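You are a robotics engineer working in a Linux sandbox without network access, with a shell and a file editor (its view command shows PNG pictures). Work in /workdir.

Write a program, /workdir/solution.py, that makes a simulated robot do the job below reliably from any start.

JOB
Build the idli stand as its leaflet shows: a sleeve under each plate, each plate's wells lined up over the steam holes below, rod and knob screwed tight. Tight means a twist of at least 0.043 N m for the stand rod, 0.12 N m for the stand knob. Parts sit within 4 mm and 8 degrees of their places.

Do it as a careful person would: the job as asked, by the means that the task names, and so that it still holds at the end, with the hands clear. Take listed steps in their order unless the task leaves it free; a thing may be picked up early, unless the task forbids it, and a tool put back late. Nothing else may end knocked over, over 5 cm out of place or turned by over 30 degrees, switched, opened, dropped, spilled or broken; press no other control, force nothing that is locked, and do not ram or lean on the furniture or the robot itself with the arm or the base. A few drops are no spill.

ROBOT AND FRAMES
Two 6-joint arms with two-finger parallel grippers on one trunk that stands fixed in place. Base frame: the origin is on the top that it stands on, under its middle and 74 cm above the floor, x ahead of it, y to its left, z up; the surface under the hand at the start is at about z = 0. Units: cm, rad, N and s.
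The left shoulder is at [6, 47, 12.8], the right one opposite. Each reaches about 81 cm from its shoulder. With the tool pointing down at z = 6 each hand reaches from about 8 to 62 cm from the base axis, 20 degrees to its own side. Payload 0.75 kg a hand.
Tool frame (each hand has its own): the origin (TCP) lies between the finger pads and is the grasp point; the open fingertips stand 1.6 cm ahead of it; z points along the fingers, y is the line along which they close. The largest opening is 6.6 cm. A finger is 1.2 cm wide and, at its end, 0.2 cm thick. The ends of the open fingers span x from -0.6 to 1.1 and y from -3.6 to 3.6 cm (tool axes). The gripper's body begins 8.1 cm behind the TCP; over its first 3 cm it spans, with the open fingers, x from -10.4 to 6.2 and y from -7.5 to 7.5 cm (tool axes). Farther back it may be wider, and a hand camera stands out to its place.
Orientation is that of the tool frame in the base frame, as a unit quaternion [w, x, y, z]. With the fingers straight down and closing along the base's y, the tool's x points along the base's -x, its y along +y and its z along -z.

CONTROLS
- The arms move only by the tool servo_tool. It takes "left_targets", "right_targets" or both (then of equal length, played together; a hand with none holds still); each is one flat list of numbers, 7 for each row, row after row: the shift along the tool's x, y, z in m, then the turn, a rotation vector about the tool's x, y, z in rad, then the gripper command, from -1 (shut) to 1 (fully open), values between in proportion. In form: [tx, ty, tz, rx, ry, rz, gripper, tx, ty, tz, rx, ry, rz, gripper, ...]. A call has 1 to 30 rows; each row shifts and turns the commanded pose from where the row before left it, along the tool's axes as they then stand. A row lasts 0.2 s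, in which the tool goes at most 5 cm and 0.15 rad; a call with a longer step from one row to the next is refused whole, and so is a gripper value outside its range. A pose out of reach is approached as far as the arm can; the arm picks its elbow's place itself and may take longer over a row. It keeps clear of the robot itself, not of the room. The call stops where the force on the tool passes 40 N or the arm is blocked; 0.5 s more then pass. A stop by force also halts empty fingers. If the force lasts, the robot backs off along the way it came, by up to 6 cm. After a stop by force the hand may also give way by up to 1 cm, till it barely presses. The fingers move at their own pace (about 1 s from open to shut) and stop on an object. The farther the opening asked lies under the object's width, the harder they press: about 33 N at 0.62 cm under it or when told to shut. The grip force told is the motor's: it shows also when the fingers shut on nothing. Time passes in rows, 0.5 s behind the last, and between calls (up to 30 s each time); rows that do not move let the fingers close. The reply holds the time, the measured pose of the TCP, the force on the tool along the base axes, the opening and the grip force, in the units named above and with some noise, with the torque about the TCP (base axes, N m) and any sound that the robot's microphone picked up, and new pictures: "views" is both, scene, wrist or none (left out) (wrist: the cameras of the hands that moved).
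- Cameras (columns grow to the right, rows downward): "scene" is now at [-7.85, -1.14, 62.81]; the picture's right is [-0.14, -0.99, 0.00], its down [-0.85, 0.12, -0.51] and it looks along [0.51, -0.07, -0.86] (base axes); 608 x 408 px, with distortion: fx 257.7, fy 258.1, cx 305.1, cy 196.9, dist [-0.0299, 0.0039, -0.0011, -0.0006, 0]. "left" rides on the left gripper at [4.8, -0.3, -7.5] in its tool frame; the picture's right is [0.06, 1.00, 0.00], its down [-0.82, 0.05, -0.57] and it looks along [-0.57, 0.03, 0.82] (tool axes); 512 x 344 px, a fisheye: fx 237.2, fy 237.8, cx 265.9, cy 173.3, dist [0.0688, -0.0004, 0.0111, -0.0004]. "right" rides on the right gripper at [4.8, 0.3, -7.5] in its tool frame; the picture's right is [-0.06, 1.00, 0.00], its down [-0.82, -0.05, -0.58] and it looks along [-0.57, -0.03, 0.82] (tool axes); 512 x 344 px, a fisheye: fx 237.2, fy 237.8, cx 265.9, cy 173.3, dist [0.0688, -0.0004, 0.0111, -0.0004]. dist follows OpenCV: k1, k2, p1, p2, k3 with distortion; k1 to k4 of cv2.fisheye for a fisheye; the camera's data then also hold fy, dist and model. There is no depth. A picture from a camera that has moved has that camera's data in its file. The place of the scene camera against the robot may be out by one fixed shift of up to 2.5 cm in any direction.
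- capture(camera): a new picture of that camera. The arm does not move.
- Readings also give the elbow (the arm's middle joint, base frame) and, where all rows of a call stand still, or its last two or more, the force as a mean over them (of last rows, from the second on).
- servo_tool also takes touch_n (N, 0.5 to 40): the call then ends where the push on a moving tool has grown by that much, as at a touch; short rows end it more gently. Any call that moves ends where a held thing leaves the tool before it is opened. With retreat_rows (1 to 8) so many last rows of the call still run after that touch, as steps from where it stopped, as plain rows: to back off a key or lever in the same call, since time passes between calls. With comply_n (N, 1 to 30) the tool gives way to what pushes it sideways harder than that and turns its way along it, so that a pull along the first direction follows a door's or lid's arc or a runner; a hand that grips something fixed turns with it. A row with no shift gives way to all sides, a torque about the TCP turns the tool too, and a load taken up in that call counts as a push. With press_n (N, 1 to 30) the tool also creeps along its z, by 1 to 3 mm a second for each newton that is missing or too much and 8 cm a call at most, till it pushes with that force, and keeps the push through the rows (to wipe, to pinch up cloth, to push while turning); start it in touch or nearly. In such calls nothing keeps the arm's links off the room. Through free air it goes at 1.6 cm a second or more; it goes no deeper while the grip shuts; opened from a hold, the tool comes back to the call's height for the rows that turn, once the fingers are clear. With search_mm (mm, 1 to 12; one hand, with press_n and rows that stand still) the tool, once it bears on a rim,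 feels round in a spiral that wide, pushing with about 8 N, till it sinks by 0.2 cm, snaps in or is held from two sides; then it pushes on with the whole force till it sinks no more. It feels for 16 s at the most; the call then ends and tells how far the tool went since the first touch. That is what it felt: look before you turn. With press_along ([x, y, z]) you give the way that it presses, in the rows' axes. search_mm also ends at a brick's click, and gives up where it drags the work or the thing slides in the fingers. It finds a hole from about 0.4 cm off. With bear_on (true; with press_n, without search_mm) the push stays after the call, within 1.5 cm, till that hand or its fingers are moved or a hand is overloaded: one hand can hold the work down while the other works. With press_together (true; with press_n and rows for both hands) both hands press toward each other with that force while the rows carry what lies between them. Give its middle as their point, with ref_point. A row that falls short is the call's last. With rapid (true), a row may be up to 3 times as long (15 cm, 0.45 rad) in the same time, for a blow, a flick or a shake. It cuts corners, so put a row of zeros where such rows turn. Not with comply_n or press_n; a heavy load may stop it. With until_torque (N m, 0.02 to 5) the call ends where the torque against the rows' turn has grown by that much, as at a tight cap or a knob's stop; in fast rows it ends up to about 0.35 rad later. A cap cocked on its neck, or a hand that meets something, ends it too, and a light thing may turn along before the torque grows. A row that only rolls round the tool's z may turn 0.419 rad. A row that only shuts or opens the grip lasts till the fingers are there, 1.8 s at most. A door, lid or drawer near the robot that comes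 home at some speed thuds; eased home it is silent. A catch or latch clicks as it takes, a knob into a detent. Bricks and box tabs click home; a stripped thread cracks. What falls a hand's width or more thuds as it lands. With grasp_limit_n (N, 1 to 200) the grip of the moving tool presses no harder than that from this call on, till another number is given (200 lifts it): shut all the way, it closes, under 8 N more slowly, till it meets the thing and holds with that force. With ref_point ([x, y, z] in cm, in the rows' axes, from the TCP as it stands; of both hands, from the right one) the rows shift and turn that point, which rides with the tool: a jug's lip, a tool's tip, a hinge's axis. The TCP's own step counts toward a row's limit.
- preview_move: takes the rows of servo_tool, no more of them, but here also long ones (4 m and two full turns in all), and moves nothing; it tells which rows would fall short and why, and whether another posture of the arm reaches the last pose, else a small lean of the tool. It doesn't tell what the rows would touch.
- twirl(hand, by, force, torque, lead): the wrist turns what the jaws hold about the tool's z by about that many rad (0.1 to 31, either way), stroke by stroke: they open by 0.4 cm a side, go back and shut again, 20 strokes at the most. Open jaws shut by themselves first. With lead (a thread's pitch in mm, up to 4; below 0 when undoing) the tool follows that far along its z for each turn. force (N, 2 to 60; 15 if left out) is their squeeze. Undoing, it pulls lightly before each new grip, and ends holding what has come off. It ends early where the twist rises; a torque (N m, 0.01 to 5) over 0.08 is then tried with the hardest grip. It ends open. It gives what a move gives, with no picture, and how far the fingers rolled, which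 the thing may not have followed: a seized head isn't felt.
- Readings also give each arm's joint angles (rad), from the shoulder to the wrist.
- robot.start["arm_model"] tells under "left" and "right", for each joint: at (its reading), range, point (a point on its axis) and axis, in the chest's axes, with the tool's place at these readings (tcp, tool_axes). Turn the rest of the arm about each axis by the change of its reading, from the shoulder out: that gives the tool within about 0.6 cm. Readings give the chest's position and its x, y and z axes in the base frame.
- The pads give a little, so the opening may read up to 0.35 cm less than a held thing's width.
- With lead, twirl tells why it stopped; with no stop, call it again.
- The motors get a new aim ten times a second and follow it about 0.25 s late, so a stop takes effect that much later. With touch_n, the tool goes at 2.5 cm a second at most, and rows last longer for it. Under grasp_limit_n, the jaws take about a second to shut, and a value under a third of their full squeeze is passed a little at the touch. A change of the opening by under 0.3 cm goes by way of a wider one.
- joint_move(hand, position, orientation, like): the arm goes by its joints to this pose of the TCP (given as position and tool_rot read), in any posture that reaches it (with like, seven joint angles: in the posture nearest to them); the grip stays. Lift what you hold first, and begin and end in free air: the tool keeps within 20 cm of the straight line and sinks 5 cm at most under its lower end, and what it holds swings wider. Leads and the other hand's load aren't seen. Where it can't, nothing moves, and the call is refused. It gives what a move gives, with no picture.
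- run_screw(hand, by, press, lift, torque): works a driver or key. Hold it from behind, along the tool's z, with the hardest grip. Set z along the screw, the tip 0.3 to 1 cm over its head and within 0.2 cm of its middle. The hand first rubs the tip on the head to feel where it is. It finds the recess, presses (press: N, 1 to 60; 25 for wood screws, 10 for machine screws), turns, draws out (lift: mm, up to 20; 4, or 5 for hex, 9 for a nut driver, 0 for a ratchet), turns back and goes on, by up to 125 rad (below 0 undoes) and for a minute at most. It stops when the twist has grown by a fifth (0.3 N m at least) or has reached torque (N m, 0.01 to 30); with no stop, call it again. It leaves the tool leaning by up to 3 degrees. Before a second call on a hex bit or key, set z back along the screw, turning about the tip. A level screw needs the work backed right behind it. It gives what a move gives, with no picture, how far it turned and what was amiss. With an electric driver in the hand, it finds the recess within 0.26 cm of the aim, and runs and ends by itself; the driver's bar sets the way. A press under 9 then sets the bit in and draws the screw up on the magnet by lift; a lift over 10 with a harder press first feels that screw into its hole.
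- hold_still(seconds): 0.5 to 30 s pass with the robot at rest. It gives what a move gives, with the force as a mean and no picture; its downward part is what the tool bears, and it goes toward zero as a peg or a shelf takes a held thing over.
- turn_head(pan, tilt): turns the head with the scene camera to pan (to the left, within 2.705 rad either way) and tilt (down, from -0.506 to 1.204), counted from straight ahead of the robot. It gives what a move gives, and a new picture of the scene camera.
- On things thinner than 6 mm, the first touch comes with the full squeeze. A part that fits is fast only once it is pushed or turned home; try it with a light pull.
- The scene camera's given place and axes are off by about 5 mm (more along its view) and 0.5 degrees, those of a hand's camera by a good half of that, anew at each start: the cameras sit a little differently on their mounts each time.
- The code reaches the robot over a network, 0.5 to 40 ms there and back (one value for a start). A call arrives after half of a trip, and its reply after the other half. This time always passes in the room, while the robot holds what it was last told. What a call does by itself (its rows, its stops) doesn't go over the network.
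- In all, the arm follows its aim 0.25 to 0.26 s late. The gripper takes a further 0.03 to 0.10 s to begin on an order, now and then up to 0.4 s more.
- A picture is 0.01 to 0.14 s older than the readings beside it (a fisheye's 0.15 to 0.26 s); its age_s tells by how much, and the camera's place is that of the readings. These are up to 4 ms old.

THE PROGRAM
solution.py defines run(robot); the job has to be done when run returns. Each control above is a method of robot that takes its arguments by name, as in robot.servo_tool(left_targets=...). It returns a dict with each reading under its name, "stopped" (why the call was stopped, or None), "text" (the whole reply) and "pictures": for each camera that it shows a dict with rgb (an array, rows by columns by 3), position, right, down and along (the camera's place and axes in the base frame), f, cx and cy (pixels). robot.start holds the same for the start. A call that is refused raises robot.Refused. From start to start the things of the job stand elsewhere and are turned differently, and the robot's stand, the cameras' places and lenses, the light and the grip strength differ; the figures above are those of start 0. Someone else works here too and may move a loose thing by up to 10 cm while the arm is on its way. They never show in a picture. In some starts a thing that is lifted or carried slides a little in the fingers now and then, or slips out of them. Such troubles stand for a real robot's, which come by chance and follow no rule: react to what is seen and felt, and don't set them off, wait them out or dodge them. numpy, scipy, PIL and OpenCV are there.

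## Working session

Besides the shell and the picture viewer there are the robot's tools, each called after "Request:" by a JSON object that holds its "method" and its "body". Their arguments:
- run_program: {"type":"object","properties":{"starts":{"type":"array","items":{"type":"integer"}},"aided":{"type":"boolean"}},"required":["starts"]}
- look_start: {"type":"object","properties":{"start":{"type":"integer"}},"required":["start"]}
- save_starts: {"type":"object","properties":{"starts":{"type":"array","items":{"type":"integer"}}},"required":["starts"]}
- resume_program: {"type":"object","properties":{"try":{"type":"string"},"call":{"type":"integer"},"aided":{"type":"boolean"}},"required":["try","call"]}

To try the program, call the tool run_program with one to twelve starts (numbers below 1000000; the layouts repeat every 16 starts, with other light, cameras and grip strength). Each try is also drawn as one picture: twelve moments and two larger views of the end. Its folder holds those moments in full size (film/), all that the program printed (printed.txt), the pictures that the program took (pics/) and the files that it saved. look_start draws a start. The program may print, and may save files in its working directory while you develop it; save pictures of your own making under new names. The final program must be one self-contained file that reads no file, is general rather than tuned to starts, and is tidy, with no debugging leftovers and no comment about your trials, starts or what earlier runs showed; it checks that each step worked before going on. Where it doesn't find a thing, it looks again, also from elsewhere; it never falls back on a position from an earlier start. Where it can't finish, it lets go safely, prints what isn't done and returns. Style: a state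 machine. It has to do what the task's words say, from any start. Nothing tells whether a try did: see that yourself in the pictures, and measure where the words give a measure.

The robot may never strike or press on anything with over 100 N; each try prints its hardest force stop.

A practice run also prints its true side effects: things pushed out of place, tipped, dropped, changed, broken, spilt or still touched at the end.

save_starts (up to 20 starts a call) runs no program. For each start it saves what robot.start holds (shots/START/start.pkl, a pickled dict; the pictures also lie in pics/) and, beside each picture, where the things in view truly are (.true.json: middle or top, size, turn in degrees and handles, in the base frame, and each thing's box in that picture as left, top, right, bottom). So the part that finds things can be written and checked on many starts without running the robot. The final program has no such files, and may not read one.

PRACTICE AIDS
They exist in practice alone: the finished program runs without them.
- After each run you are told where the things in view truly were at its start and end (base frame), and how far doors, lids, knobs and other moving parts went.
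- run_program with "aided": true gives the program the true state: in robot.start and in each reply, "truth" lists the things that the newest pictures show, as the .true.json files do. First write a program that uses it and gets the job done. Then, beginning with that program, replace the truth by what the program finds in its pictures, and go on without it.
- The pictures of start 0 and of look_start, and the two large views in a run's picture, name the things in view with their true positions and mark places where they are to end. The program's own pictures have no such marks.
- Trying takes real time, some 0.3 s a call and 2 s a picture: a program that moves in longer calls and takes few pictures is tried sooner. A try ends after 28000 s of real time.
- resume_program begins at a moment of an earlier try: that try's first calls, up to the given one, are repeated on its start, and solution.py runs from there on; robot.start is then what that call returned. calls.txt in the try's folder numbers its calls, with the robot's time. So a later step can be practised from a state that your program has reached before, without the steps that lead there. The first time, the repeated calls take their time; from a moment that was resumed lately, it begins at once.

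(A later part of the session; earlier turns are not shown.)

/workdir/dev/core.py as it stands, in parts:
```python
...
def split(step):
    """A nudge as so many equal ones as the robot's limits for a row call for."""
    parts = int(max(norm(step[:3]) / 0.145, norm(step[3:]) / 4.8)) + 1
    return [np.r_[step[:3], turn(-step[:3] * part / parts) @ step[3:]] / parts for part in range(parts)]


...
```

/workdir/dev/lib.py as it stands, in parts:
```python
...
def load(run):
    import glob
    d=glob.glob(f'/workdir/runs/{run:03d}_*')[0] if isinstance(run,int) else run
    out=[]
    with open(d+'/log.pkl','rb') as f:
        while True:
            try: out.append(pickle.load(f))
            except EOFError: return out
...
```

```bash
cd /workdir; cat src/65_plans.py src/75_skills.py
```

```text
# -------------------------------------------------------------------------------------- plans

PAD, PINCH, TIP = np.array([[0.3, 0, 0.3], [-0.1, 0, 1.65], [1.0, 0, 1.6]])   # points of the fingers
SIGHT = unit(np.array([0, -0.25, 1]))                                        # a ray that clears them


@dataclass
class Handling:
    """How a kind of part is taken and fitted."""
    opening: float           # of the fingers as they come
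    width: float             # what they read as they hold it
    release: float           # their opening as they let go
    height: object           # of the grip on the part, or one for each tilt
    tilts: tuple             # of the tool in degrees, the best first
    rim: float = 0.0         # radius of the wall by which it is pinched, if it is
    mouth: float = 0.0       # height of the lower end of its hole
    entered: float = 0.5     # how far the rod must be in that hole to be sure of it
    falls: tuple = (0.0,)    # how far above its seat it may be let go


HANDLING = {
    "rod": Handling(4.0, 0.7, 3.5, (14, 13.7, 13.2, 13, 11), (12, 16, 20, 24, 29)),
    "sleeve": Handling(4.2, 1.95, 3.6, 1.9, (35, 45, 25, 55, 10), falls=(0.8, 1.6, 2.4, 3.2, 4, 4.8, 5.6, 6.4, 7.2, 8)),
    "knob": Handling(5.0, 2.7, 4.6, 2.45, (30, 20, 40, 55, 5), entered=0.35),
    "plate": Handling(2.0, 0.0, 1.6, 1.55, (30, 20, 40), PLATE_RADIUS - PLATE_WALL / 2, 1.2),
    "foot": Handling(2.0, 0.0, 1.6, 0.45, (35, 25, 45), FOOT_RADIUS - FOOT_WALL / 2),
}
# The grips on a lying part: azimuths from its axis, tilts, and the place on its axis.  The first
# will do to fit it, the others only to put it elsewhere.
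ALONG, ACROSS = ((0, np.pi), (-25, -15, -35, 0, 35, 45)), ((np.pi / 2, -np.pi / 2), (0, 25, 45, 55))
LYING_GRIPS = {"sleeve": [(*ALONG, 1.4), (*ACROSS, 1.4)], "knob": [(*ALONG, 2.3), (*ACROSS, 1.6)],
               "rod": [((0,), (-25, -35, -15), 4.5), (*ALONG, 10.5), (*ALONG, 6.0), (*ALONG, 15.0)]}
FLAT_TILTS = (55, 62, 48)    # from which a part that stands on its head can be laid on its side


def grip_width(kind, hold):
    """What the fingers read as they hold a part, by its sides or by its ends."""
    return HANDLING[kind].width if abs(hold[1, 2]) < 0.7 else 2 * BODIES[kind][0][5] - 0.2


def pointing(azimuths, tilts):
    """Tool poses, by azimuth and tilt, whose fingers lean from straight down toward the azimuth."""
    return pose(axes=about(2, np.asarray(azimuths)[..., None]) @ about(1, -np.array(tilts) * DEG) @ DOWN)


def placed(tools, point, place):
    """The tool poses shifted so that a point of the tool lies at a place."""
    return shifted(tools, place - carry(tools, point))


def backed_off(tools):
    """From where the camera looks at what the fingers are to take."""
    return raised(tools @ pose(-6 * Z), 2)


def grips(part, any_way):
    """The tool poses in which a part can be held, and a cost for each.  The rim of a plate has
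    twelve flats, and pinched in the middle of one it does not swing."""
    way, found = HANDLING[part.kind], []
    tilts = FLAT_TILTS if part.overturned else way.tilts
    families = [(AZIMUTHS[1::2] if part.kind == "plate" else AZIMUTHS, tilts, way.height)]
    for azimuths, tilts, height in LYING_GRIPS[part.kind][:4 if any_way else 1] if part.lying else families:
        tools, place = pointing(azimuths, tilts), carry(inverse(part.frame) @ part.pose, np.multiply.outer(height, Z))
        if way.rim:
            tools = np.array([placed(tools, PINCH + side * way.rim * Y, place) for side in (-1, 1)])
            tools = raised(tools, place[2] - carry(tools, TIP)[..., 2])
        else:
            tools = placed(tools, PAD, place)
            lowest = np.minimum(carry(tools, TIP), carry(tools, PINCH))[..., 2] + part.depth
            lack = np.maximum(min(0.5 * part.radius - 0.1, 0.5) - lowest, 0)
            tools = shifted(tools, tools[..., :3, 2] * (lack / tools[..., 2, 2])[..., None])
        liking = np.broadcast_to(0.6 * np.arange(len(tilts)) ** 1.5 + 0.5 * len(found), tools.shape[:-2])
        found.append((part.frame @ tools.reshape(-1, 4, 4), liking.ravel()))
    return [np.concatenate(column) for column in zip(*found)]


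def same_grip(part, grip):
    """The grip on a part, as it lies now, that is most like an earlier one."""
    tools, _ = grips(part, any_way=True)
    return tools[norm(nudge_of(inverse(grip) @ tools) * [30, 30, 30, 1, 1, 1], axis=1).argmin()]


def grip_costs(arm, part, things, any_way=False):
    """The grips on a part that an arm can look at, take and lift it from, the best first, and
    their costs.  After a failure chance has a say, so that it is not repeated."""
    tools, cost = grips(part, any_way)
    room = Room(arm, [thing for thing in things if thing is not part], HANDLING[part.kind].opening)
    stages = np.array([tools, raised(tools, 3), raised(tools, 7), backed_off(tools)])
    cost = cost + room.cost(stages, -0.2 if any_way else 0.3).max(0) + room.detour(tools)
    cost += 3 * ~room.sees(stages[-1], part.middle[None], 3)
    cost += min(part.failures, 2) * np.random.default_rng(part.failures).random(len(cost))
    order = cost.argsort()[:min(np.isfinite(cost).sum(), 60)]
    return tools[order], cost[order]


def ways_up(part, holds):
    """The holds, and for a sleeve that was found lying also the same holds with its ends swapped."""
    return np.array([holds, holds @ end_over_end(SLEEVE_HEIGHT)] if part.kind == "sleeve" and part.lying else [holds])


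def free_rests(arm, part, grip, things):
    """Poses on the open table, the best first, in which an arm can put down a part that it holds
    in this grip.  A part that stands on its head is laid on its side."""
    flips = (np.pi / 2, -np.pi / 2) if part.overturned else (0,)
    own = inverse(part.frame) @ turned(part.pose, part.middle, np.outer(flips, grip[:3, 1]))
    spots = grid_points((10, 45, -40, 41), 5) + Thing(part.kind, own[0]).depth * Z
    rests = (pose(spots.reshape(-1, 1, 1, 3), about(2, AZIMUTHS[::2, None])) @ own).reshape(-1, 4, 4)
    room, balls = Room(arm, things, HANDLING[part.kind].release), np.array(PART_BALLS[part.kind])
    gap = room.gaps(carry(rests, balls[:, :3])).min(-1)
    rests, gap = rests[gap > 3], gap[gap > 3]
    tools = rests @ inverse(part.pose) @ grip
    cost = room.cost(np.array([tools, raised(tools, 7)])).max(0) + 20 / gap
    cost += 0.05 * norm(rests[:, :3, 3] - part.place, axis=1)
    return rests[cost.argsort()[:min(np.isfinite(cost).sum(), 16)]]


def fit_costs(arm, kind, holds, seats, entry, things):
    """For each hold on a part and each of its possible seats: the cost of bringing it there from
    the height at which it enters, and how far above the seat it has to be let go."""
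    way = HANDLING[kind]
    above = entry - seats[0, 2, 3]
    heights = np.unique([*np.minimum(way.falls, max(above, way.falls[0])), above / 2, above, above + 3.5])[::-1]
    heights = heights[heights >= way.falls[0]]
    tools = raised(seats[:, None] @ inverse(holds)[:, None, None], heights)
    costs = Room(arm, things, way.release).cost(tools, 0.3)
    passed = np.isfinite(costs).cumprod(-1).astype(bool)
    fall = np.where(passed, heights, np.inf).min(-1)
    cost = np.where(passed, costs, 0).sum(-1) / np.maximum(passed.sum(-1), 1) + 0.6 * np.minimum(fall, 99)
    return np.where(fall <= min(way.falls[-1], max(above, way.falls[0])), cost, np.inf), fall


def vantages(arm, things, points, distance, tilts, size, least=1.5):
    """Tool poses from which an arm's camera looks at the first of these points, and their costs."""
    room, aimed = Room(arm, things, arm.span, arm.load), pointing(AZIMUTHS, tilts)
    tools = np.array([placed(aimed, carry(arm.model.mount, (distance + 3 * step) * SIGHT), points[0])
                      for step in range(3)])
    cost = room.cost(tools, least) + room.detour(tools) + 0.5 * np.arange(len(tilts)) + np.arange(3)[:, None, None]
    return tools.reshape(-1, 4, 4), np.where(room.sees(tools, points, size), cost, np.inf).ravel()


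def viewpoints(arm, things, tool, points, size):
    """Poses near a tool pose, and turned much like it, from which the camera sees the points, and their costs."""
    room, steps = Room(arm, things, arm.opening if arm.load else arm.span, arm.load), np.arange(-14, 15, 2)
    moves = np.array(list(itertools.product(steps, steps, (-2, 1, 4), (0, -20, 20, -40, 40))))
    tools = pose(tool[:3, 3] + moves[:, :3], about(2, moves[:, 3] * DEG) @ tool[:3, :3])
    shown = room.sees(tools, points, size)
    tools, moves = tools[shown], moves[shown]
    rays = carry(tools, arm.model.mount[:3, 3]) - points[0]
    return tools, (room.cost(tools, 1.3) + 0.2 * norm(moves[:, :3], axis=1) + 0.06 * abs(moves[:, 3])
                   + 0.3 * norm(rays, axis=1) + 8 * np.maximum(unit(rays)[:, 2] - 0.65, 0))


def cheapest(choices, cost, what):
    if not np.isfinite(cost).any():
        raise Trouble(f"there is no way to {what}")
    return choices[np.argmin(cost)]


def sides(arm, tools, cost, point):
    """Up to four tool poses that look at a point from different sides, the best two first."""
    rays = unit(carry(tools, arm.model.mount[:3, 3]) - point)
    narrow = 5 / np.sqrt(np.maximum(1 - (rays @ rays.T) ** 2, 1e-9))
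    total = cost[:, None] + cost + narrow
    if not (total < 100).any():
        raise Trouble("there is no way to look from two sides")
    order = sorted(np.unravel_index(total.argmin(), total.shape),
                   key=lambda index: sweep(arm.joints, arm.model.joints_for(tools[index])))
    for _ in range(2):
        price = cost + narrow[order].max(0)
        order += [price.argmin()] if price.min() < 100 else []
    return tools[order]


def intersect(guess, *fits):
    """The point that agrees best with a guess and with two matches, and by how much it misses
    their rays.  A match is surest to the side and vague along its ray."""
    points = [fit.pose[:3, 3] for fit in fits]
    rays = [unit(point - fit.view.eye) for point, fit in zip(points, fits)]
    weights = [np.diag([1.0, 1.0, 4.0])]
    for ray in rays:
        aside = unit(np.cross(ray, Z))
        axes = np.array([aside / 0.04, np.cross(aside, ray) / 0.08, ray / 0.6])
        weights.append(axes.T @ axes)
    best = np.linalg.solve(sum(weights), sum(weight @ point for weight, point in zip(weights, [guess, *points])))
    miss = max(norm(np.cross(best - point, ray)) for point, ray in zip(points, rays))
    return best, miss if norm(np.cross(*rays)) > 0.25 else np.inf


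def pinpoint(guess, fits, what):
    """The place of a shape from matches in pictures, which are taken till two of them agree."""
    good = []
    for count, fit in enumerate(itertools.islice(fits, 4)):
        if fit.quality > 0.4 and fit.shown > 0.5:
            place, miss = min((intersect(guess, earlier, fit) for earlier in good),
                              key=lambda crossing: crossing[1], default=(guess, np.inf))
            if miss < 0.03 + 0.05 * count:
                return place
            good.append(fit)
    raise Trouble(f"{what} is not where it was")


# ------------------------------------------------------------------------------------- skills

PARKING = {side: placed(pointing(0, [0])[0], 0 * Z, (31, 0.94 * at[1], 29)) for side, at in SHOULDER.items()}
STUB_POINTS = np.array([[0, 0, -0.3], [0, 0, 0.6], [0, 0, -1.8], [0.7, 0, -0.5], [-0.7, 0, -0.5],
                        [0, 0.7, -0.5], [0, -0.7, -0.5]])
PITCH, STROKE = 0.1, 5.4     # of the threads; the angle through which the wrist turns in one go


class Hand:
    """What one arm and its camera do among the things of the bench."""

    def __init__(self, arm, bench):
        self.arm, self.bench = arm, bench

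    def go(self, tool, margin=2.5):
        self.arm.travel(tool, self.bench.things, margin)

    def park(self, margin=2.5):
        if not self.arm.load:
            self.arm.span = FULL_OPENING
        self.go(PARKING[self.arm.side], margin)

    def draw(self, way):
        """Shifts the hand along a vector, as far as the arm can."""
        tools = shifted(self.arm.tool, np.outer([1, 0.7, 0.4], way))
        for tool in tools[within_range(self.arm.model.joints_for(tools))][:1]:
            self.arm.slide(tool, 10)

    def withdraw(self, distance):
        self.draw(-distance * self.arm.tool[:3, 2])

    def let_go(self, kind):
        self.arm.unload()
        self.arm.set_opening(HANDLING[kind].release)
        self.withdraw(9 if kind == "rod" else 6)

    @property
    def held(self):
        """The load with its pose on the bench."""
        return Thing(self.arm.load.kind, self.arm.tool @ self.arm.load.pose)

    def look(self, exact=False):
        """Takes a picture and measures the load in it; returns it with the load left out."""
        arm, load = self.arm, self.arm.load
        view = arm.view(exact)
        if not load:
            return view
        if abs(arm.opening - grip_width(load.kind, load.pose)) > 0.45:
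            arm.unload()
            raise Trouble(f"the {load.kind} is not in the fingers")
        {"plate": self.measure_plate, "rod": self.measure_rod}.get(load.kind, self.measure_load)(view)
        return view.without([self.held])

    def measure_load(self, view):
        """Matches a small part where it was in the fingers, and lower down in case it has slid."""
        arm, load, rated = self.arm, self.arm.load, [(0.3, self.arm.load.pose)]
        for slid in (0, 0.6, 1.2, 1.8):
            hold = inverse(arm.tool) @ raised(self.held.pose, -slid)
            fit = seek(view, mounted(OUTLINES[load.kind], hold), arm.tool, [DEG, 3 * DEG, DEG, 0.25, 0.05, 0.25], 0.5)
            rated.append((fit.quality - 0.06 * (slid > 0), inverse(arm.tool) @ fit.pose @ hold))
        load.pose = max(rated, key=lambda entry: entry[0])[1]

    def measure_rod(self, view):
        """The nearer thread tells how far the rod has slid between the fingers.  Its tip, which shows
        against the foot, tells how it has swung."""
        arm, load = self.arm, self.arm.load
        grip = carry(inverse(load.pose), PAD)[2]
        end = self.held.pose @ (end_over_end(ROD_LENGTH) if grip > ROD_LENGTH / 2 else np.eye(4))
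        rod = shifted(self.held.pose, find_thread(view, end, min(grip, ROD_LENGTH - grip)) * end[:3, 2])
        if apart(rod[:3, 3], self.bench.foot.place) < FOOT_RADIUS - 1.5:
            pad = carry(arm.tool, PAD)
            guesses = [turned(rod, pad, swing * DEG * arm.tool[:3, 1]) for swing in (0, -3, 3, -6, 6)]
            fit = max((seek_thin(view, partial(tip_outline, shaft=1.5), guess, 0.4, 1.8) for guess in guesses),
                      key=lambda fit: fit.quality * fit.shown)
            if fit.quality > 0.55:
                tip = view.on_level(fit.pose[:3, 3], rod[2, 3])
                rod = turned(rod, pad, np.cross(unit(rod[:3, 3] - pad), unit(tip - pad)))
        load.pose = inverse(arm.tool) @ rod

    def measure_plate(self, view):
        """A plate swings and droops about the pinch, which is too thin to tell whether it is there."""
        arm, load = self.arm, self.arm.load
        pinch = carry(inverse(load.pose), PINCH)
        turns = [DEG * (swung * Z + droop * unit(np.cross(Z, pinch)))
                 for swung in np.arange(-21, 22, 1.5) for droop in np.arange(-9, 10, 3)]
        holds = load.pose @ turned(np.eye(4), pinch, turns)
        outline = plate_outline(carry(inverse(self.held.pose), view.eye))
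        hold = holds[scores(view, outline, arm.tool @ holds, 3).argmax()]
        fit = seek(view, mounted(plate_outline, hold), arm.tool, [2 * DEG, 3 * DEG, 2 * DEG, 0.3, 0.2, 0.3])
        if fit.quality > 0.5:
            load.pose = inverse(arm.tool) @ fit.pose @ hold
            return
        pixels = view.project(carry(self.held.pose, circle(PLATE_FLOOR * Z, WELL_OFFSET, 24, EITHER)[:, :3]))
        if (sample(view.blue, pixels) * view.shows(pixels)).mean() > 0.15:
            arm.unload()
        raise Trouble("the plate is not where it should be in the fingers")

    def views_of(self, points, distance, tilts, size):
        """Pictures of some points, each from a new side."""
        tools, cost = vantages(self.arm, self.bench.things, points, distance, tilts, size)
        while np.isfinite(cost).any():
            tool = tools[cost.argmin()]
            self.go(tool)
            yield self.look(exact=True)
            cost = np.where(norm(tools[:, :3, 1] - tool[:3, 1], axis=1) < 0.7, np.inf, cost)

    def views_near(self, tool, place, size):
        """Pictures of a small thing from several sides, with the tool turned as it will be at work."""
        points = place + size * STUB_POINTS
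        for viewpoint in sides(self.arm, *viewpoints(self.arm, self.bench.things, tool, points, 1.5 * size), place):
            self.go(viewpoint)
            if norm((self.arm.tool - viewpoint)[:3, 3]) > 0.7:
                with contextlib.suppress(Trouble):
                    self.arm.slide(viewpoint)
            yield self.look(exact=True)

    def find_stub(self, tool, top, shaft=2.5):
        """Measures the top of the rod, below which so much of its shaft is bare."""
        shape = partial(stub_outline, shaft=shaft)
        fits = (seek_thin(view, shape, pose(top)) for view in self.views_near(tool, top, 1))
        return pinpoint(top, fits, "the top of the rod")

    def find_rod_top(self, tool):
        """Measures the top of the rod that stands in the foot, and so the place of the stand."""
        bench = self.bench
        below = bench.stack[-1] if len(bench.stack) > 1 else bench.foot
        bare = bench.rod_top[2] - STUB_LENGTH - below.place[2] - 2.9
        top = self.find_stub(tool, bench.rod_top, np.clip(bare, 0, 2.5))
        bench.move_stand(top)
        return top

    def match_below(self, view, part, gap):
        """Matches a part where it was, and so far under the load in case it hangs from that."""
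        guesses = part.pose, shifted(part.pose, self.held.place - gap * Z - part.place)
        return max((seek(view, OUTLINES[part.kind], guess, upright_within(0.5, 0.3, 2 * DEG)) for guess in guesses),
                   key=lambda fit: fit.quality)

    def find_hole(self):
        """Measures the tip of the rod in the fingers and the hole of the foot in one picture.
        Tells whether the tip has caught in the hole, so that the foot hangs on the rod."""
        view, foot = self.look(exact=True), self.bench.foot
        fit = self.match_below(view, foot, SEATS[0])
        if fit.quality < 0.45:
            raise Trouble("the foot is not where it was")
        caught = self.held.place[2] - fit.pose[2, 3] < BOSS_TOP + 1
        if not caught:
            fit = seek(view, boss_outline, fit.pose, upright_within(0.1, 0.05))
            self.bench.move_stand(view.on_level(carry(fit.pose, BOSS_TOP * Z), foot.place[2] + BOSS_TOP))
        return caught

    def find_knob(self, knob):
        """Measures the knob that sits on the rod, and so the place of the stand."""
        views = self.views_near(self.upright_over(knob.place + 7 * Z), knob.middle + 0.8 * Z, 1.5)
        fits = (seek(view, knob_outline, knob.pose, upright_within(0.45, 0.3)) for view in views)
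        place = pinpoint(knob.place, fits, "the knob")
        self.bench.move_stand(place)
        return place

    def find_seated(self, part):
        """Matches the part that was last put on the stand; looks from up to three sides."""
        top = carry(part.pose, ROD_LENGTH * Z)
        if part.kind == "rod":
            views = self.views_near(self.upright_over(top + 4 * Z), top, 1)
        elif part.kind == "plate":
            views = self.views_of(part.place + np.array([PLATE_FLOOR * Z, *WELLS]), 19, (12, 25, 0), 4)
        else:
            views = self.views_of(part.place + np.outer([2.4, 0.5], Z), 15, (25, 38, 12), 3)
        for view in itertools.islice(views, 3):
            if part.kind == "rod":
                fits = [seek_thin(view, mounted(stub_outline, pose(ROD_LENGTH * Z)), part.pose)]
            elif part.kind == "plate":
                fits = find_plates(view.without(self.bench.stack[:1]), around(part.place, 9), height=part.place[2])
            else:
                fits = [seek(view, OUTLINES[part.kind], part.pose, upright_within(0.3, 0.3))]
            for fit in fits:
                if fit.quality > 0.33 and norm(fit.pose[:3, 3] - part.place) < (0.7 if part.small else 1.5):
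                    return fit
        return None

    def inspect(self, part, near):
        """Finds a part anew in a picture, from near by or from farther off."""
        mark, found = refit(self.look(exact=near).without(self.bench.stack[:1]), part, 0.3 if near else 0.6)
        if mark < 0.38:
            raise Trouble(f"the {part.kind} is not where it was")
        part.pose = found.pose

    def take_hold(self, part, grip):
        """Looks at a part, comes down round it and shuts the fingers on it."""
        arm, way = self.arm, HANDLING[part.kind]
        arm.span = way.opening
        if part.kind == "rod" and not part.lying:
            top = carry(part.pose, ROD_LENGTH * Z)
            part.pose = shifted(part.pose, self.find_stub(raised(grip, 9), top) - top)
            self.go(backed_off(same_grip(part, grip)))
            arm.slide(raised(same_grip(part, grip), 2.5), 10)
        else:
            self.go(backed_off(grip))
            self.inspect(part, near=False)
            arm.slide(raised(same_grip(part, grip), 3), 10)
            self.inspect(part, near=True)
        grip = same_grip(part, grip)
        arm.home_in(grip, PAD, 0.25)
        hold = inverse(arm.tool) @ part.pose
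        hold[1, 3] = (inverse(grip) @ part.pose)[1, 3]
        self.shut_on(part.kind, hold)
        return hold

    def upright_over(self, place):
        """The tool pose, with the wrist's last joint half way, that points straight down at a place."""
        return placed(pointing(heading(place - SHOULDER[self.arm.side]), [0])[..., 0, :, :], 0 * Z, place)

    def straddle(self, place):
        """Comes straight down till the open fingers stand round a screw."""
        arm, goal = self.arm, self.upright_over(place)
        self.go(arm.leaning(goal, 4))
        arm.home_in(goal, 0 * Z, 0.1, (2.3, 1, 0), over=arm.leaning)
        arm.rest()

    def wind_back(self, kind, place):
        """Opens the fingers round a screw and turns the wrist back for a new stroke."""
        arm = self.arm
        arm.set_opening(HANDLING[kind].width + 1.2, then=rolling(-STROKE / 2 - arm.joints[5]))
        off = arm.tool[:3, 3] - place
        if not -SCREWED_IN - 0.4 < off[2] < 0.5 or norm(off[:2]) > 0.3:
            arm.home_in(shifted(arm.tool, -off), 0 * Z, 0.15, over=arm.leaning)
            arm.rest()

    def shut_on(self, kind, hold=DOWN, force=200, then=np.zeros((0, 6))):
        self.arm.set_opening(0, force, then)
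        if abs(self.arm.opening - grip_width(kind, hold)) > 0.45:
            raise Trouble(f"the fingers did not close on the {kind}")

    def run_in(self, kind, place, depth, force):
        """Turns a screw in by so much, with a grip so light that it slips if the screw seats."""
        advance = PITCH * STROKE / (2 * np.pi)
        for _ in range(round(depth / advance)):
            self.wind_back(kind, place)
            self.shut_on(kind, force=force, then=rolling(STROKE, advance))

    def tighten(self, kind, place, torque, rate):
        """Turns a screw with the hardest grip till it resists with this torque three times running."""
        for _ in range(4):
            self.wind_back(kind, place)
            self.shut_on(kind)
            if all(self.arm.run_rows(rolling(angle, rate=rate), until_torque=torque) for angle in (3.2, 0.6, 0.6)):
                return
        raise Trouble(f"the {kind} does not get tight")

    def leave_screw(self, kind):
        arm = self.arm
        arm.set_opening(HANDLING[kind].release, then=rolling(-arm.joints[5]))
        arm.slide(arm.leaning(arm.tool, 5), 10)

    def back_away(self):
        """Gets clear of whatever the hand or its load may touch."""
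        arm = self.arm
        if arm.load:
            self.draw(3 * Z)
        elif Room(arm, self.bench.things, arm.opening).clearance(arm.joints) < 1.5:
            arm.set_opening(min(arm.opening + 1.6, FULL_OPENING))
            self.withdraw(6)
```

```bash
cd /workdir; sed -n 1,200p dev/har.py | cut -c1-220; sed -n '780,860p' runs/049_start25/calls.txt | awk '{printf "%s|", $0}'; ls runs/049_start25/pics | tail -150 | grep png | tr '\n' ' '
```

```text
"""dev harness: runs core.Job with logging (trace.txt, log.pkl, job_<call>.pkl)"""
import sys,os,time,pickle,functools,glob,traceback; sys.path.insert(0,'/workdir/dev')
from lib import Rec,load
import core
from core import *
np.set_printoptions(precision=2,suppress=True,linewidth=200)
S=type('S',(),{})(); S.G=np.eye(4); S.f=None; S.job=None; S.stop=None; S.quiet=0; S.dump=True; S.fits=[]; S.peek=True
NAMES={'plate':'idli plate','sleeve':'spacer sleeve','foot':'idli stand foot','rod':'stand rod','knob':'stand knob'}
def log(*a):
    if S.f: print(f'{S.rob.n:4d}',*a,file=S.f,flush=True)
def tru(kind,near):
    T=[t for t in getattr(S.rob,'lastt',None) or [] if t['name']==NAMES[kind]] if 'lastt' in S.rob.__dict__ else []
    if not T: return None
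    t=dict(min(T,key=lambda t:norm(carry(S.G,t['centre'])-near))); t['c']=carry(S.G,t['centre']); return t
def vs(kind,mid):
    t=tru(kind,mid)
    return '' if t is None else f"| true {t['centre']} err {mid-t['c']} yaw {t['yaw']} tilt {t.get('tilt')}"
def gauge_from(T):
    pl=[np.array(t['centre'][:2]) for t in T if t['name']=='idli plate']; M=np.array(S.job.rig.calibration.marks)[:,:2]
    A=np.array([min(pl,key=lambda p:apart(p,m)) for m in M])
    x=least_squares(lambda x:(A@about(2,x[2])[:2,:2].T+x[:2]-M).ravel(),np.zeros(3),loss='soft_l1',f_scale=.1).x
    S.G=standing(x[0],x[1],0,x[2]); log('gauge',x)
class Stop(BaseException): pass
def patch(owner,name,after):
    f=getattr(owner,name)
    @functools.wraps(f)
    def g(*a,**k):
        r=f(*a,**k)
        try: after(r,*a,**k)
        except Exception: log('LOGERR',traceback.format_exc()[-300:])
        return r
    setattr(owner,name,g)
def state(name):
    f=getattr(Job,name)
    @functools.wraps(f)
    def g(job):
        if S.dump:
            rb,rd=job.rig.robot,job.rig.reading; job.rig.robot=job.rig.reading=None
            pickle.dump((job,name,S.G),open(f'job_{S.rob.n:04d}_{name}.pkl','wb')); job.rig.robot,job.rig.reading=rb,rd
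        log(f'== {name} n={len(job.bench.stack)} {job.hand.arm.side} t={job.rig.reading["time_s"]:.0f} real={time.time()-S.t0:.0f}')
        if S.stop and S.stop(job,name): raise Stop
        try: r=f(job)
        except Trouble as e: log('TROUBLE',e); raise
        except Exception as e:
            if not S.dump: raise
            log('CRASH',traceback.format_exc()); raise Trouble('CRASH '+repr(e))
        if name=='calibrate' and S.rob.__dict__.get('lastt'): gauge_from(S.T0)
        if name=='map_table': S.T0=S.rob.__dict__.get('lastt')
        if name=='survey':
            b=job.bench; log('  loose',''.join(p.kind[0].upper() if p.lying else p.kind[0] for p in b.loose),'foot',b.foot and b.foot.place[:2],vs('foot',b.foot.middle+.33*Z) if b.foot else '')
        if name=='plan' and r==job.pick: log('  ',job.hand.arm.side,job.part.kind,job.part.middle,desc(job.grip),'ASIDE' if job.aside is not None else '')
        return r
    setattr(Job,name,g)
def desc(T): return f'az{heading(np.cross(T[:3,1],Z))/DEG:.0f} t{np.arccos(np.clip(-T[2,2],-1,1))/DEG:.0f}'
def on_plates(r,view,area,**k):
    if k.get('height') and sys._getframe(2).f_code.co_name=='find_seated': log('    plates',[(f.pose[:3,3].round(2).tolist(),'yaw %.1f q%.2f'%(heading(f.pose[:,0])/DEG+30,f.quality),vs('plate',f.pose[:3,3]+1.2*Z)) for f 
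def on_seek(r,view,shape,guess,slack,enough=0,up=2):
    who=sys._getframe(up).f_code.co_name
    if who in('rate','find_foot') or who=='refit' and sys._getframe(up+2).f_code.co_name!='inspect' or sys._getframe(up+1).f_code.co_name=='find_foot': return
    d=nudge_of(inverse(guess)@r.pose); log(f'    seek {who} q{r.quality:.2f} s{r.shown:.2f} d{d[3:]} r{(d[:3]/DEG).round(1)}'); S.fits.append((S.rob.n,who,r,shape))
def on_look(r,h,exact=False):
    if h.arm.load: p=h.held; m=p.middle; log('    held',p.kind,m,'tilt %.1f yaw %.1f w %.2f'%(np.arccos(min(p.pose[2,2],1))/DEG,heading(p.pose[:,0])/DEG+30,h.arm.opening),vs(p.kind,m))
def on_slide(r,a,goal,*x,**k):
    t=a.tool; log('    slide',a.side[0],'z %.1f miss'%goal[2,3],t[:3,3]-goal[:3,3],(turn_of(t[:3,:3]@goal[:3,:3].T)/DEG).round(1),'F',a.read('contact_force'))
def on_rows(r,a,steps,**k):
    if steps[:,2].sum()>.5 and abs(steps[:,:2]).max()==0: log('    roll %.1f'%steps[:,2].sum(),k,str(a.rig.reading['stopped'])[:20],'q6 %.2f'%a.joints[5],'M',a.read('moment'),'F',a.read('contact_force'),a.tool[:3,3],a.op
def peek(h,tag):
    h.arm.run_rows(np.zeros((4,6))); M=h.arm.read('moment'); h.arm.view(True); T=S.rob.lastt
    log('    TRUE',tag,'M',M,'q6 %.3f'%h.arm.joints[5],[(t['name'][-4:],t['centre'][2],t['yaw']) for t in T if apart(carry(S.G,t['centre']),h.bench.foot.place)<2 and t['centre'][2]>14],[t['centre'] for t in T if t['name'
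def knob_trials():
    wb,ls=Hand.wind_back,Hand.leave_screw
    def wind_back(h,kind,place):
        if kind=='knob': peek(h,'before wind back'); S.place=place
        wb(h,kind,place)
    def tighten(h,kind,place,torque,rate,old=Hand.tighten):
        if kind=='rod': return old(h,kind,place,torque,rate)
        for torque,opt in [(.16,{}),(.16,{}),(.16,{'press_n':10}),(.25,{}),(.25,{'press_n':15}),(.35,{'press_n':15}),(.5,{'press_n':20})]:
            try:
                h.wind_back(kind,place); h.shut_on(kind); peek(h,'shut')
                r=h.arm.run_rows(rolling(2.3,rate=.08),until_torque=torque,**opt); peek(h,f'{torque} {opt} {r}')
                if opt: h.arm.aim=h.arm.told
            except Trouble as e: log('TROUBLE',e)
    Hand.wind_back,Hand.tighten=wind_back,tighten
def install():
    for n,f in list(vars(Job).items()):
        if n in STATES: state(n)
    patch(core,'seek_thin',lambda r,v,s,g,*a,**k:on_seek(r,v,s,g,0,0,3)); patch(core,'find_plates',on_plates); patch(core,'pinpoint',lambda r,g,f,w:log('    pinpoint',w,r,vs('knob',r+1.6*Z) if 'knob' in w else ''))
    patch(core,'seek',on_seek); patch(Hand,'look',on_look); patch(Arm,'slide',on_slide); patch(Arm,'run_rows',on_rows)
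    patch(core,'intersect',lambda r,g,*a:log('    intersect',r[0],'miss %.2f'%r[1],'moved',r[0]-g,vs('rod',r[0]+(ROD_LENGTH/2*Z if r[0][2]<8 else -ROD_LENGTH/2*Z))))
    patch(Hand,'inspect',lambda r,h,p,near:log('    inspect',p.kind,p.middle,vs(p.kind,p.middle)))
    patch(Calibration,'solve',lambda r,c:log('    solve',len(r),'med %.1f max %.1f'%(np.median(r),r.max())))
    patch(Job,'choose_seat',lambda r,j:log('    seat',desc(r),'fall',j.fall))
    patch(Job,"peck",lambda r,j,a,p:log('    peck',a,'depth %.2f'%r,'foot',j.bench.foot.place))
    patch(core,'refit',lambda r,v,p,s:sys._getframe(2).f_code.co_name=='inspect' and log('    refit %.2f'%r[0]))
    patch(core,'newcomers',lambda r,*a:log('    newcomers',[p.middle for p in r]))
    patch(Job,'examine',lambda r,j,g,*a:log('    examine',g.middle,'->',r and (r.kind,r.middle,r.pose[:3,2],vs(r.kind,r.middle))))
    patch(Hand,'match_below',lambda r,h,v,p,g:log('    below q%.2f gap %.2f'%(r.quality,h.held.place[2]-r.pose[2,3])))
    patch(Hand,'let_go',lambda r,h,k:log('    let go'))
import re
STATES=set(re.findall(r'self\.(\w+)',' '.join(l for l in open('/workdir/dev/core.py').read().split('class Job')[1].split('\n') if 'return' in l or 'state =' in l)))|{'clear_view'}
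STATES={n for n in STATES if callable(vars(Job).get(n)) and vars(Job)[n].__code__.co_argcount==1}-{'seats','choose_seat','missing','entry','is_patient','tip_at','peck','off_hole','candidates','is_on_rod'}
def rundir(run): return glob.glob(f'/workdir/runs/{run:03d}_*')[0] if isinstance(run,int) else '/workdir/runs/'+run
def loadjob(run,call,name='*'):
    return pickle.load(open(sorted(glob.glob(f'{rundir(run)}/job_{call:04d}_{name}.pkl'),key=os.path.getmtime)[0],'rb'))
def begin(robot,resume=None,stop=None):
    install(); S.rob=Rec(robot); S.f=open('trace.txt','w'); S.t0=time.time(); S.stop=stop
    if resume:
        job,name,S.G=loadjob(*resume); job.rig.robot=S.rob; job.rig.reading=robot.start; S.rob.n=resume[1]; open('offset','w').write(str(resume[1]))
        fresh=Job(S.rob)
        for k,v in vars(fresh).items(): vars(job).setdefault(k,v)
        job.troubles=Counter()
        for k,v in vars(fresh.bench).items(): vars(job.bench).setdefault(k,v)
        for a in job.rig.arms: vars(a).setdefault('parted',0*Z)
    else: job,name=Job(S.rob),'clear_view'
    S.job=job; return job,name
def main(robot,resume=None,stop=None,pre=None):
    if pre: pre()
    job,name=begin(robot,resume,stop)
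    log('real start',time.time())
    try: job.run(getattr(job,name))
    except Stop: print('stopped')
    except Exception: print(traceback.format_exc()[-600:])
    print('calls',S.rob.n,'real %.0f'%(time.time()-S.t0),'stack',len(job.bench.stack),'troubles',job.troubles)
class Replay:
    Refused=RuntimeError
    def __init__(s,run,call):
        d=rundir(run); s.L=load(d); s.off=int(open(d+'/offset').read()) if os.path.exists(d+'/offset') else 0; s.n=call
        s.start=[e[2] for e in s.L[:call-s.off+1] if 'left_position' in e[2]][-1]
    def __getattr__(s,name):
        if name.startswith('_') or name=='lastt': raise AttributeError(name)
        def call(**k):
            s.n+=1
            if s.n-s.off>=len(s.L): raise Stop
            e=s.L[s.n-s.off]; assert e[0]==name,(s.n,e[0],name)
            if e[2].get('truth'): s.lastt=e[2]['truth']
            return e[2]
        return call
def replay(run,call,name='*'):
    "job at that call, fed with the logged replies"
    job,name,S.G=loadjob(run,call,name); S.rob=job.rig.robot=Replay(run,call); job.rig.reading=S.rob.start; S.job=job; S.dump=False; S.f=sys.stdout; S.t0=time.time()
    for k,v in vars(Job(S.rob)).items(): vars(job).setdefault(k,v)
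    return job,name
780 1147.7 s servo_tool|781 1147.7 s capture|782 1155.1 s servo_tool|783 1156.1 s servo_tool|784 1156.1 s capture|785 1157.5 s servo_tool|786 1158.2 s servo_tool|787 1159.2 s servo_tool|788 1159.3 s capture|789 1160.2 s servo_tool|790 1161.8 s servo_tool|791 1162.8 s servo_tool|792 1167.3 s servo_tool|793 1167.3 s capture|794 1172.6 s servo_tool|795 1174.5 s servo_tool|796 1175.3 s servo_tool|797 1176.3 s servo_tool|798 1178.0 s servo_tool|799 1179.6 s servo_tool|800 1180.3 s servo_tool|801 1185.0 s servo_tool|802 1188.8 s servo_tool|803 1188.8 s capture|804 1196.0 s servo_tool|805 1197.0 s servo_tool|806 1197.0 s capture|807 1198.4 s servo_tool|808 1199.2 s servo_tool|809 1200.1 s servo_tool|810 1200.2 s capture|811 1201.1 s servo_tool|812 1202.7 s servo_tool|813 1203.7 s servo_tool|814 1208.4 s servo_tool|815 1208.4 s capture|816 1213.7 s servo_tool|817 1215.4 s servo_tool|818 1216.2 s servo_tool|819 1217.2 s servo_tool|820 1218.9 s servo_tool|821 1220.5 s servo_tool|822 1221.2 s servo_tool|823 1226.1 s servo_tool|824 1229.8 s servo_tool|825 1229.8 s capture|826 1237.5 s servo_tool|827 1237.5 s capture|828 1238.9 s servo_tool|829 1239.7 s servo_tool|830 1240.9 s servo_tool|831 1241.6 s servo_tool|832 1241.7 s capture|833 1242.6 s servo_tool|834 1244.2 s servo_tool|835 1248.9 s servo_tool|836 1249.0 s capture|837 1254.9 s servo_tool|838 1255.6 s servo_tool|839 1257.8 s servo_tool|840 1258.5 s servo_tool|841 1262.8 s servo_tool|842 1265.0 s servo_tool|843 1265.7 s servo_tool|844 1267.9 s servo_tool|845 1268.7 s servo_tool|846 1276.1 s servo_tool|847 1278.1 s servo_tool|848 1281.9 s servo_tool|849 1282.6 s servo_tool|850 1284.9 s servo_tool|851 1285.6 s servo_tool|852 1296.4 s servo_tool|853 1299.0 s servo_tool|854 1300.6 s servo_tool|855 1301.3 s servo_tool|856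 1303.8 s servo_tool|857 1305.1 s servo_tool|858 1305.9 s servo_tool|859 1306.9 s servo_tool|860 1308.6 s servo_tool|763_left.png 765_scene.png 767_right.png 769_right.png 774_right.png 777_right.png 779_right.png 783_right.png 785_right.png 792_right.png 795_scene.png 798_right.png 802_right.png 805_scene.png 808_left.png 809_left.png 813_scene.png 816_right.png 820_right.png 824_scene.png 827_left.png 829_left.png 831_left.png 836_scene.png 839_right.png 843_right.png 846_scene.png 849_left.png 851_left.png 853_left.png 858_scene.png 861_right.png 865_right.png 868_scene.png 870_left.png 872_left.png 875_left.png 879_scene.png 881_right.png 883_right.png 886_right.png 888_right.png 892_left.png 894_left.png 898_right.png 901_right.png 905_right.png 910_scene.png 913_left.png 915_left.png 917_left.png 922_scene.png 925_right.png 929_right.png 932_scene.png 935_left.png 937_left.png 939_left.png 945_scene.png 949_right.png 953_right.png 956_scene.png 958_left.png 960_left.png 962_left.png 967_scene.png 970_right.png 974_right.png 977_scene.png 980_left.png 982_left.png 985_left.png 990_scene.png 994_right.png 998_right.png 
```

```bash
cd /workdir; cat runs/049_start25/pics/985_left.json; echo; python3 - <<'E'
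import json,glob,os
import numpy as np
fs=sorted(glob.glob('runs/049_start25/pics/*.png'),key=lambda f:int(os.path.basename(f).split('_')[0]))
for f in fs:
    n=int(os.path.basename(f).split('_')[0])
    if (n>=520 and n<=830) or n>=955:
        j=json.load(open(f[:-4]+'.json')) if os.path.exists(f[:-4]+'.json') else {}
        if 'scene' in f: print(os.path.basename(f)[:-4],end=' | ')
        else: print(os.path.basename(f)[:-4],np.round(j.get('position',[0]),1).tolist(),np.round(j.get('along',[0]),2).tolist())
E
cat dev/pic.py | head -30; grep -n "leaflet\|post\|BODIES\|fittings" src/4*.py src/70_bench.py | head -40
```

```text
{"position": [13.88, 2.91, 6.02], "right": [0.6672, -0.7441, 0.0353], "down": [-0.314, -0.238, 0.9191], "along": [-0.6754, -0.6242, -0.3925], "f": 237.2, "cx": 265.9, "cy": 173.3, "fy": 237.8, "dist": [0.0688, -0.0004, 0.0111, -0.0004], "model": "fisheye", "age_s": 0.253}
520_scene | 522_right [46.6, -15.3, 14.9] [-0.42, 0.74, -0.53]
524_right [45.6, -13.0, 10.4] [-0.42, 0.73, -0.53]
529_right [45.8, -13.3, 14.7] [-0.4, 0.75, -0.53]
531_right [31.1, -17.5, 29.4] [0.26, 0.81, -0.52]
534_right [17.4, -13.2, 29.5] [0.28, 0.81, -0.52]
539_right [23.3, -16.7, 29.0] [0.26, 0.79, -0.55]
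541_right [23.3, -16.7, 27.6] [0.26, 0.8, -0.55]
548_right [22.4, -19.5, 20.6] [0.26, 0.8, -0.55]
551_scene | 553_left [33.2, 39.9, 14.7] [-0.37, -0.79, -0.49]
555_left [31.8, 37.2, 10.2] [-0.38, -0.79, -0.49]
560_left [31.9, 37.0, 13.8] [-0.39, -0.79, -0.48]
561_left [31.9, 37.0, 13.8] [-0.39, -0.79, -0.48]
564_scene | 567_left [20.7, -0.1, 32.7] [0.34, -0.85, -0.4]
568_left [20.7, -0.1, 32.7] [0.34, -0.85, -0.4]
571_scene | 573_left [20.3, -0.1, 32.4] [0.33, -0.85, -0.41]
574_left [20.3, -0.1, 32.4] [0.33, -0.85, -0.41]
577_scene | 579_left [20.6, -0.2, 32.4] [0.33, -0.85, -0.41]
580_left [20.6, -0.2, 32.4] [0.33, -0.85, -0.41]
584_scene | 586_left [20.3, -0.1, 32.3] [0.33, -0.85, -0.41]
587_left [20.3, -0.1, 32.3] [0.33, -0.85, -0.41]
590_scene | 592_left [20.4, -0.2, 32.5] [0.34, -0.85, -0.4]
593_left [20.4, -0.2, 32.5] [0.34, -0.85, -0.4]
596_scene | 603_left [33.0, 39.8, 12.6] [-0.39, -0.79, -0.48]
605_scene | 607_right [39.0, -50.2, 14.2] [0.43, 0.79, -0.44]
609_right [40.7, -47.8, 10.3] [0.43, 0.78, -0.44]
614_right [40.6, -48.3, 14.1] [0.46, 0.77, -0.44]
618_right [31.8, -16.2, 29.4] [0.07, 0.88, -0.46]
620_right [21.4, -15.8, 32.1] [0.38, 0.8, -0.45]
624_right [18.1, -18.4, 28.4] [0.07, 0.88, -0.46]
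626_right [18.1, -18.4, 26.8] [0.06, 0.89, -0.46]
633_right [21.7, -22.3, 24.1] [0.27, 0.8, -0.54]
635_scene | 637_left [16.6, 5.9, 11.8] [-0.67, -0.61, -0.43]
639_left [14.0, 3.1, 8.0] [-0.67, -0.62, -0.41]
642_left [14.0, 3.0, 5.8] [-0.67, -0.62, -0.4]
647_scene | 649_right [25.9, -31.1, 12.6] [-0.82, 0.47, -0.34]
651_right [22.6, -29.3, 8.5] [-0.81, 0.47, -0.34]
656_right [22.7, -29.3, 12.4] [-0.81, 0.48, -0.34]
659_right [29.1, -17.4, 28.2] [0.27, 0.88, -0.39]
662_right [17.2, -13.6, 28.2] [0.29, 0.87, -0.39]
673_right [23.1, -17.4, 27.6] [0.27, 0.87, -0.41]
675_right [23.1, -17.3, 26.4] [0.27, 0.87, -0.42]
682_right [22.4, -19.4, 23.6] [0.26, 0.8, -0.54]
685_scene | 687_left [26.5, 20.1, 17.8] [-0.19, -0.71, -0.68]
689_left [17.8, 18.9, 17.8] [0.4, -0.67, -0.62]
691_scene | 693_left [20.0, 21.8, 14.5] [-0.26, -0.85, -0.47]
695_left [19.2, 18.8, 10.2] [-0.26, -0.85, -0.46]
700_left [19.3, 19.2, 14.0] [-0.25, -0.85, -0.46]
703_left [16.7, 1.3, 32.3] [0.61, -0.69, -0.38]
706_left [30.0, 1.1, 29.2] [0.02, -0.89, -0.45]
708_left [23.7, 1.3, 35.5] [0.04, -0.9, -0.44]
712_left [18.0, -1.0, 28.7] [0.02, -0.91, -0.42]
714_left [17.9, -1.0, 27.2] [0.01, -0.91, -0.42]
722_left [21.3, 2.9, 27.2] [0.24, -0.84, -0.49]
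724_left [12.9, -3.4, 27.2] [0.78, -0.44, -0.44]
726_scene | 728_left [33.1, 10.0, 13.9] [0.21, -0.73, -0.65]
730_left [40.2, 9.6, 13.9] [-0.37, -0.62, -0.7]
732_scene | 734_left [38.4, 12.6, 12.0] [-0.28, -0.87, -0.4]
736_left [37.7, 9.5, 8.2] [-0.27, -0.88, -0.4]
741_left [37.7, 9.6, 12.2] [-0.26, -0.88, -0.39]
744_left [28.4, -1.9, 28.4] [0.28, -0.91, -0.32]
747_left [16.2, -6.2, 28.6] [0.26, -0.92, -0.29]
754_left [22.4, -2.2, 27.7] [0.26, -0.9, -0.34]
756_left [22.5, -2.2, 25.9] [0.26, -0.91, -0.32]
763_left [21.2, 1.8, 24.3] [0.25, -0.93, -0.29]
765_scene | 767_right [29.6, -59.8, 14.3] [-0.68, -0.62, -0.39]
769_right [27.2, -62.3, 10.3] [-0.69, -0.61, -0.39]
774_right [26.9, -62.4, 14.2] [-0.69, -0.61, -0.39]
777_right [24.4, -18.3, 29.3] [0.83, 0.35, -0.44]
779_right [18.4, -11.9, 32.4] [0.84, 0.35, -0.43]
783_right [14.6, -7.6, 28.3] [0.83, 0.35, -0.42]
785_right [14.4, -7.6, 26.9] [0.83, 0.36, -0.43]
792_right [17.0, -14.2, 32.9] [0.67, 0.29, -0.69]
795_scene | 798_right [5.4, -16.6, 12.9] [0.29, 0.85, -0.45]
802_right [12.2, -8.5, 18.7] [-0.23, 0.47, -0.85]
805_scene | 808_left [16.4, 5.5, 12.1] [-0.67, -0.62, -0.4]
809_left [16.4, 5.5, 12.1] [-0.67, -0.62, -0.4]
813_scene | 816_right [5.4, -16.7, 13.0] [0.29, 0.84, -0.45]
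820_right [12.2, -8.6, 18.5] [-0.22, 0.47, -0.85]
824_scene | 827_left [16.4, 5.5, 12.2] [-0.68, -0.62, -0.4]
829_left [14.1, 2.7, 8.2] [-0.67, -0.63, -0.39]
956_scene | 958_left [13.9, 7.2, 11.7] [-0.5, -0.77, -0.39]
960_left [11.9, 3.9, 8.1] [-0.5, -0.78, -0.38]
962_left [11.9, 3.7, 8.0] [-0.49, -0.78, -0.38]
967_scene | 970_right [5.4, -16.7, 12.9] [0.29, 0.85, -0.45]
974_right [12.2, -8.6, 18.6] [-0.23, 0.47, -0.85]
977_scene | 980_left [16.4, 5.5, 12.2] [-0.68, -0.62, -0.4]
982_left [13.9, 2.7, 8.2] [-0.67, -0.62, -0.4]
985_left [13.9, 2.9, 6.0] [-0.68, -0.62, -0.39]
990_scene | 994_right [5.3, -16.6, 13.0] [0.29, 0.85, -0.44]
998_right [12.0, -8.5, 18.7] [-0.22, 0.48, -0.85]
1001_scene | 1003_left [17.2, 6.5, 9.5] [-0.72, -0.65, -0.24]
1005_left [14.0, 3.2, 6.3] [-0.73, -0.65, -0.23]
# pic.py RUN x0 y0 w h scale cols calls... -> pics/m.png (from log.pkl)
import sys; sys.path.insert(0,'/workdir/dev')
import har,cv2,numpy as np,os
from lib import load
d=har.rundir(int(sys.argv[1])); L=load(d); off=int(open(d+'/offset').read()) if os.path.exists(d+'/offset') else 0
x,y,w,h=map(int,sys.argv[2:6]); sc=float(sys.argv[6]); cols=int(sys.argv[7]); ims=[]
for c in sys.argv[8:]:
    P=L[int(c)-off][2]['pictures']; im=np.ascontiguousarray(list(P.values())[0]['rgb'][y:y+h,x:x+w,::-1])
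    im=cv2.resize(im,None,fx=sc,fy=sc,interpolation=cv2.INTER_CUBIC); cv2.putText(im,c,(4,14),0,0.45,(0,255,255),1); ims.append(im)
H=max(i.shape[0] for i in ims);W=max(i.shape[1] for i in ims)
ims=[cv2.copyMakeBorder(i,0,H-i.shape[0],0,W-i.shape[1],0) for i in ims]
while len(ims)%cols: ims.append(0*ims[0])
cv2.imwrite('/workdir/pics/m.png',np.vstack([np.hstack(ims[i:i+cols]) for i in range(0,len(ims),cols)]))
src/40_parts.py:101:def leaflet_outline(eye):
src/42_things.py:25:BODIES = {
src/42_things.py:33:    "leaflet": [box((0, -LEAFLET_WIDTH / 2, 0), (6, LEAFLET_WIDTH / 2, LEAFLET_LENGTH))],
src/42_things.py:51:        return np.array(BODIES[self.kind])
src/45_finding.py:98:    _, _, middle, *_, radius, _ = BODIES[kind][0]
src/45_finding.py:200:        mask = np.hypot(np.maximum(abs(along) - length / 2, 0), across) < BODIES[kind][0][6]
src/45_finding.py:242:def find_leaflet(view, area):
src/45_finding.py:245:    guess = guesses[scores(view, leaflet_outline(X)[::2], guesses, 2.5).argmax()]
src/45_finding.py:246:    fit = match(view, leaflet_outline, guess, [0.1 * DEG, 1 * DEG, 3 * DEG, 1, 1, 0.1])
src/45_finding.py:247:    return Thing("leaflet", fit.pose @ pose(axes=about(1, LEAFLET_LEAN))) if fit.quality > 0.4 else None
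src/70_bench.py:21:        self.area = self.holder = self.leaflet = self.foot = None
src/70_bench.py:22:        self.fittings = [Thing("mast", np.eye(4))] + [Thing("pedestal", standing(*at[:2])) for at in SHOULDER.values()]
src/70_bench.py:33:        known = [self.holder, self.leaflet, self.foot]
src/70_bench.py:34:        return self.fittings + [thing for thing in known if thing] + self.loose + self.stack
src/70_bench.py:49:        return Solids([thing for thing in self.besides(self.leaflet, *self.stack[:1])
src/70_bench.py:75:        if self.holder and not self.leaflet:
src/70_bench.py:77:            self.leaflet = find_leaflet(view, (x - 6, x + 18, y - 16, y + 16))
src/70_bench.py:87:        fixed = self.besides(*self.fittings, *self.loose, *([] if self.plates else [self.foot, *self.stack]))
src/70_bench.py:92:            self.follow_foot(view.without(self.fittings + fixed + found), area)
```

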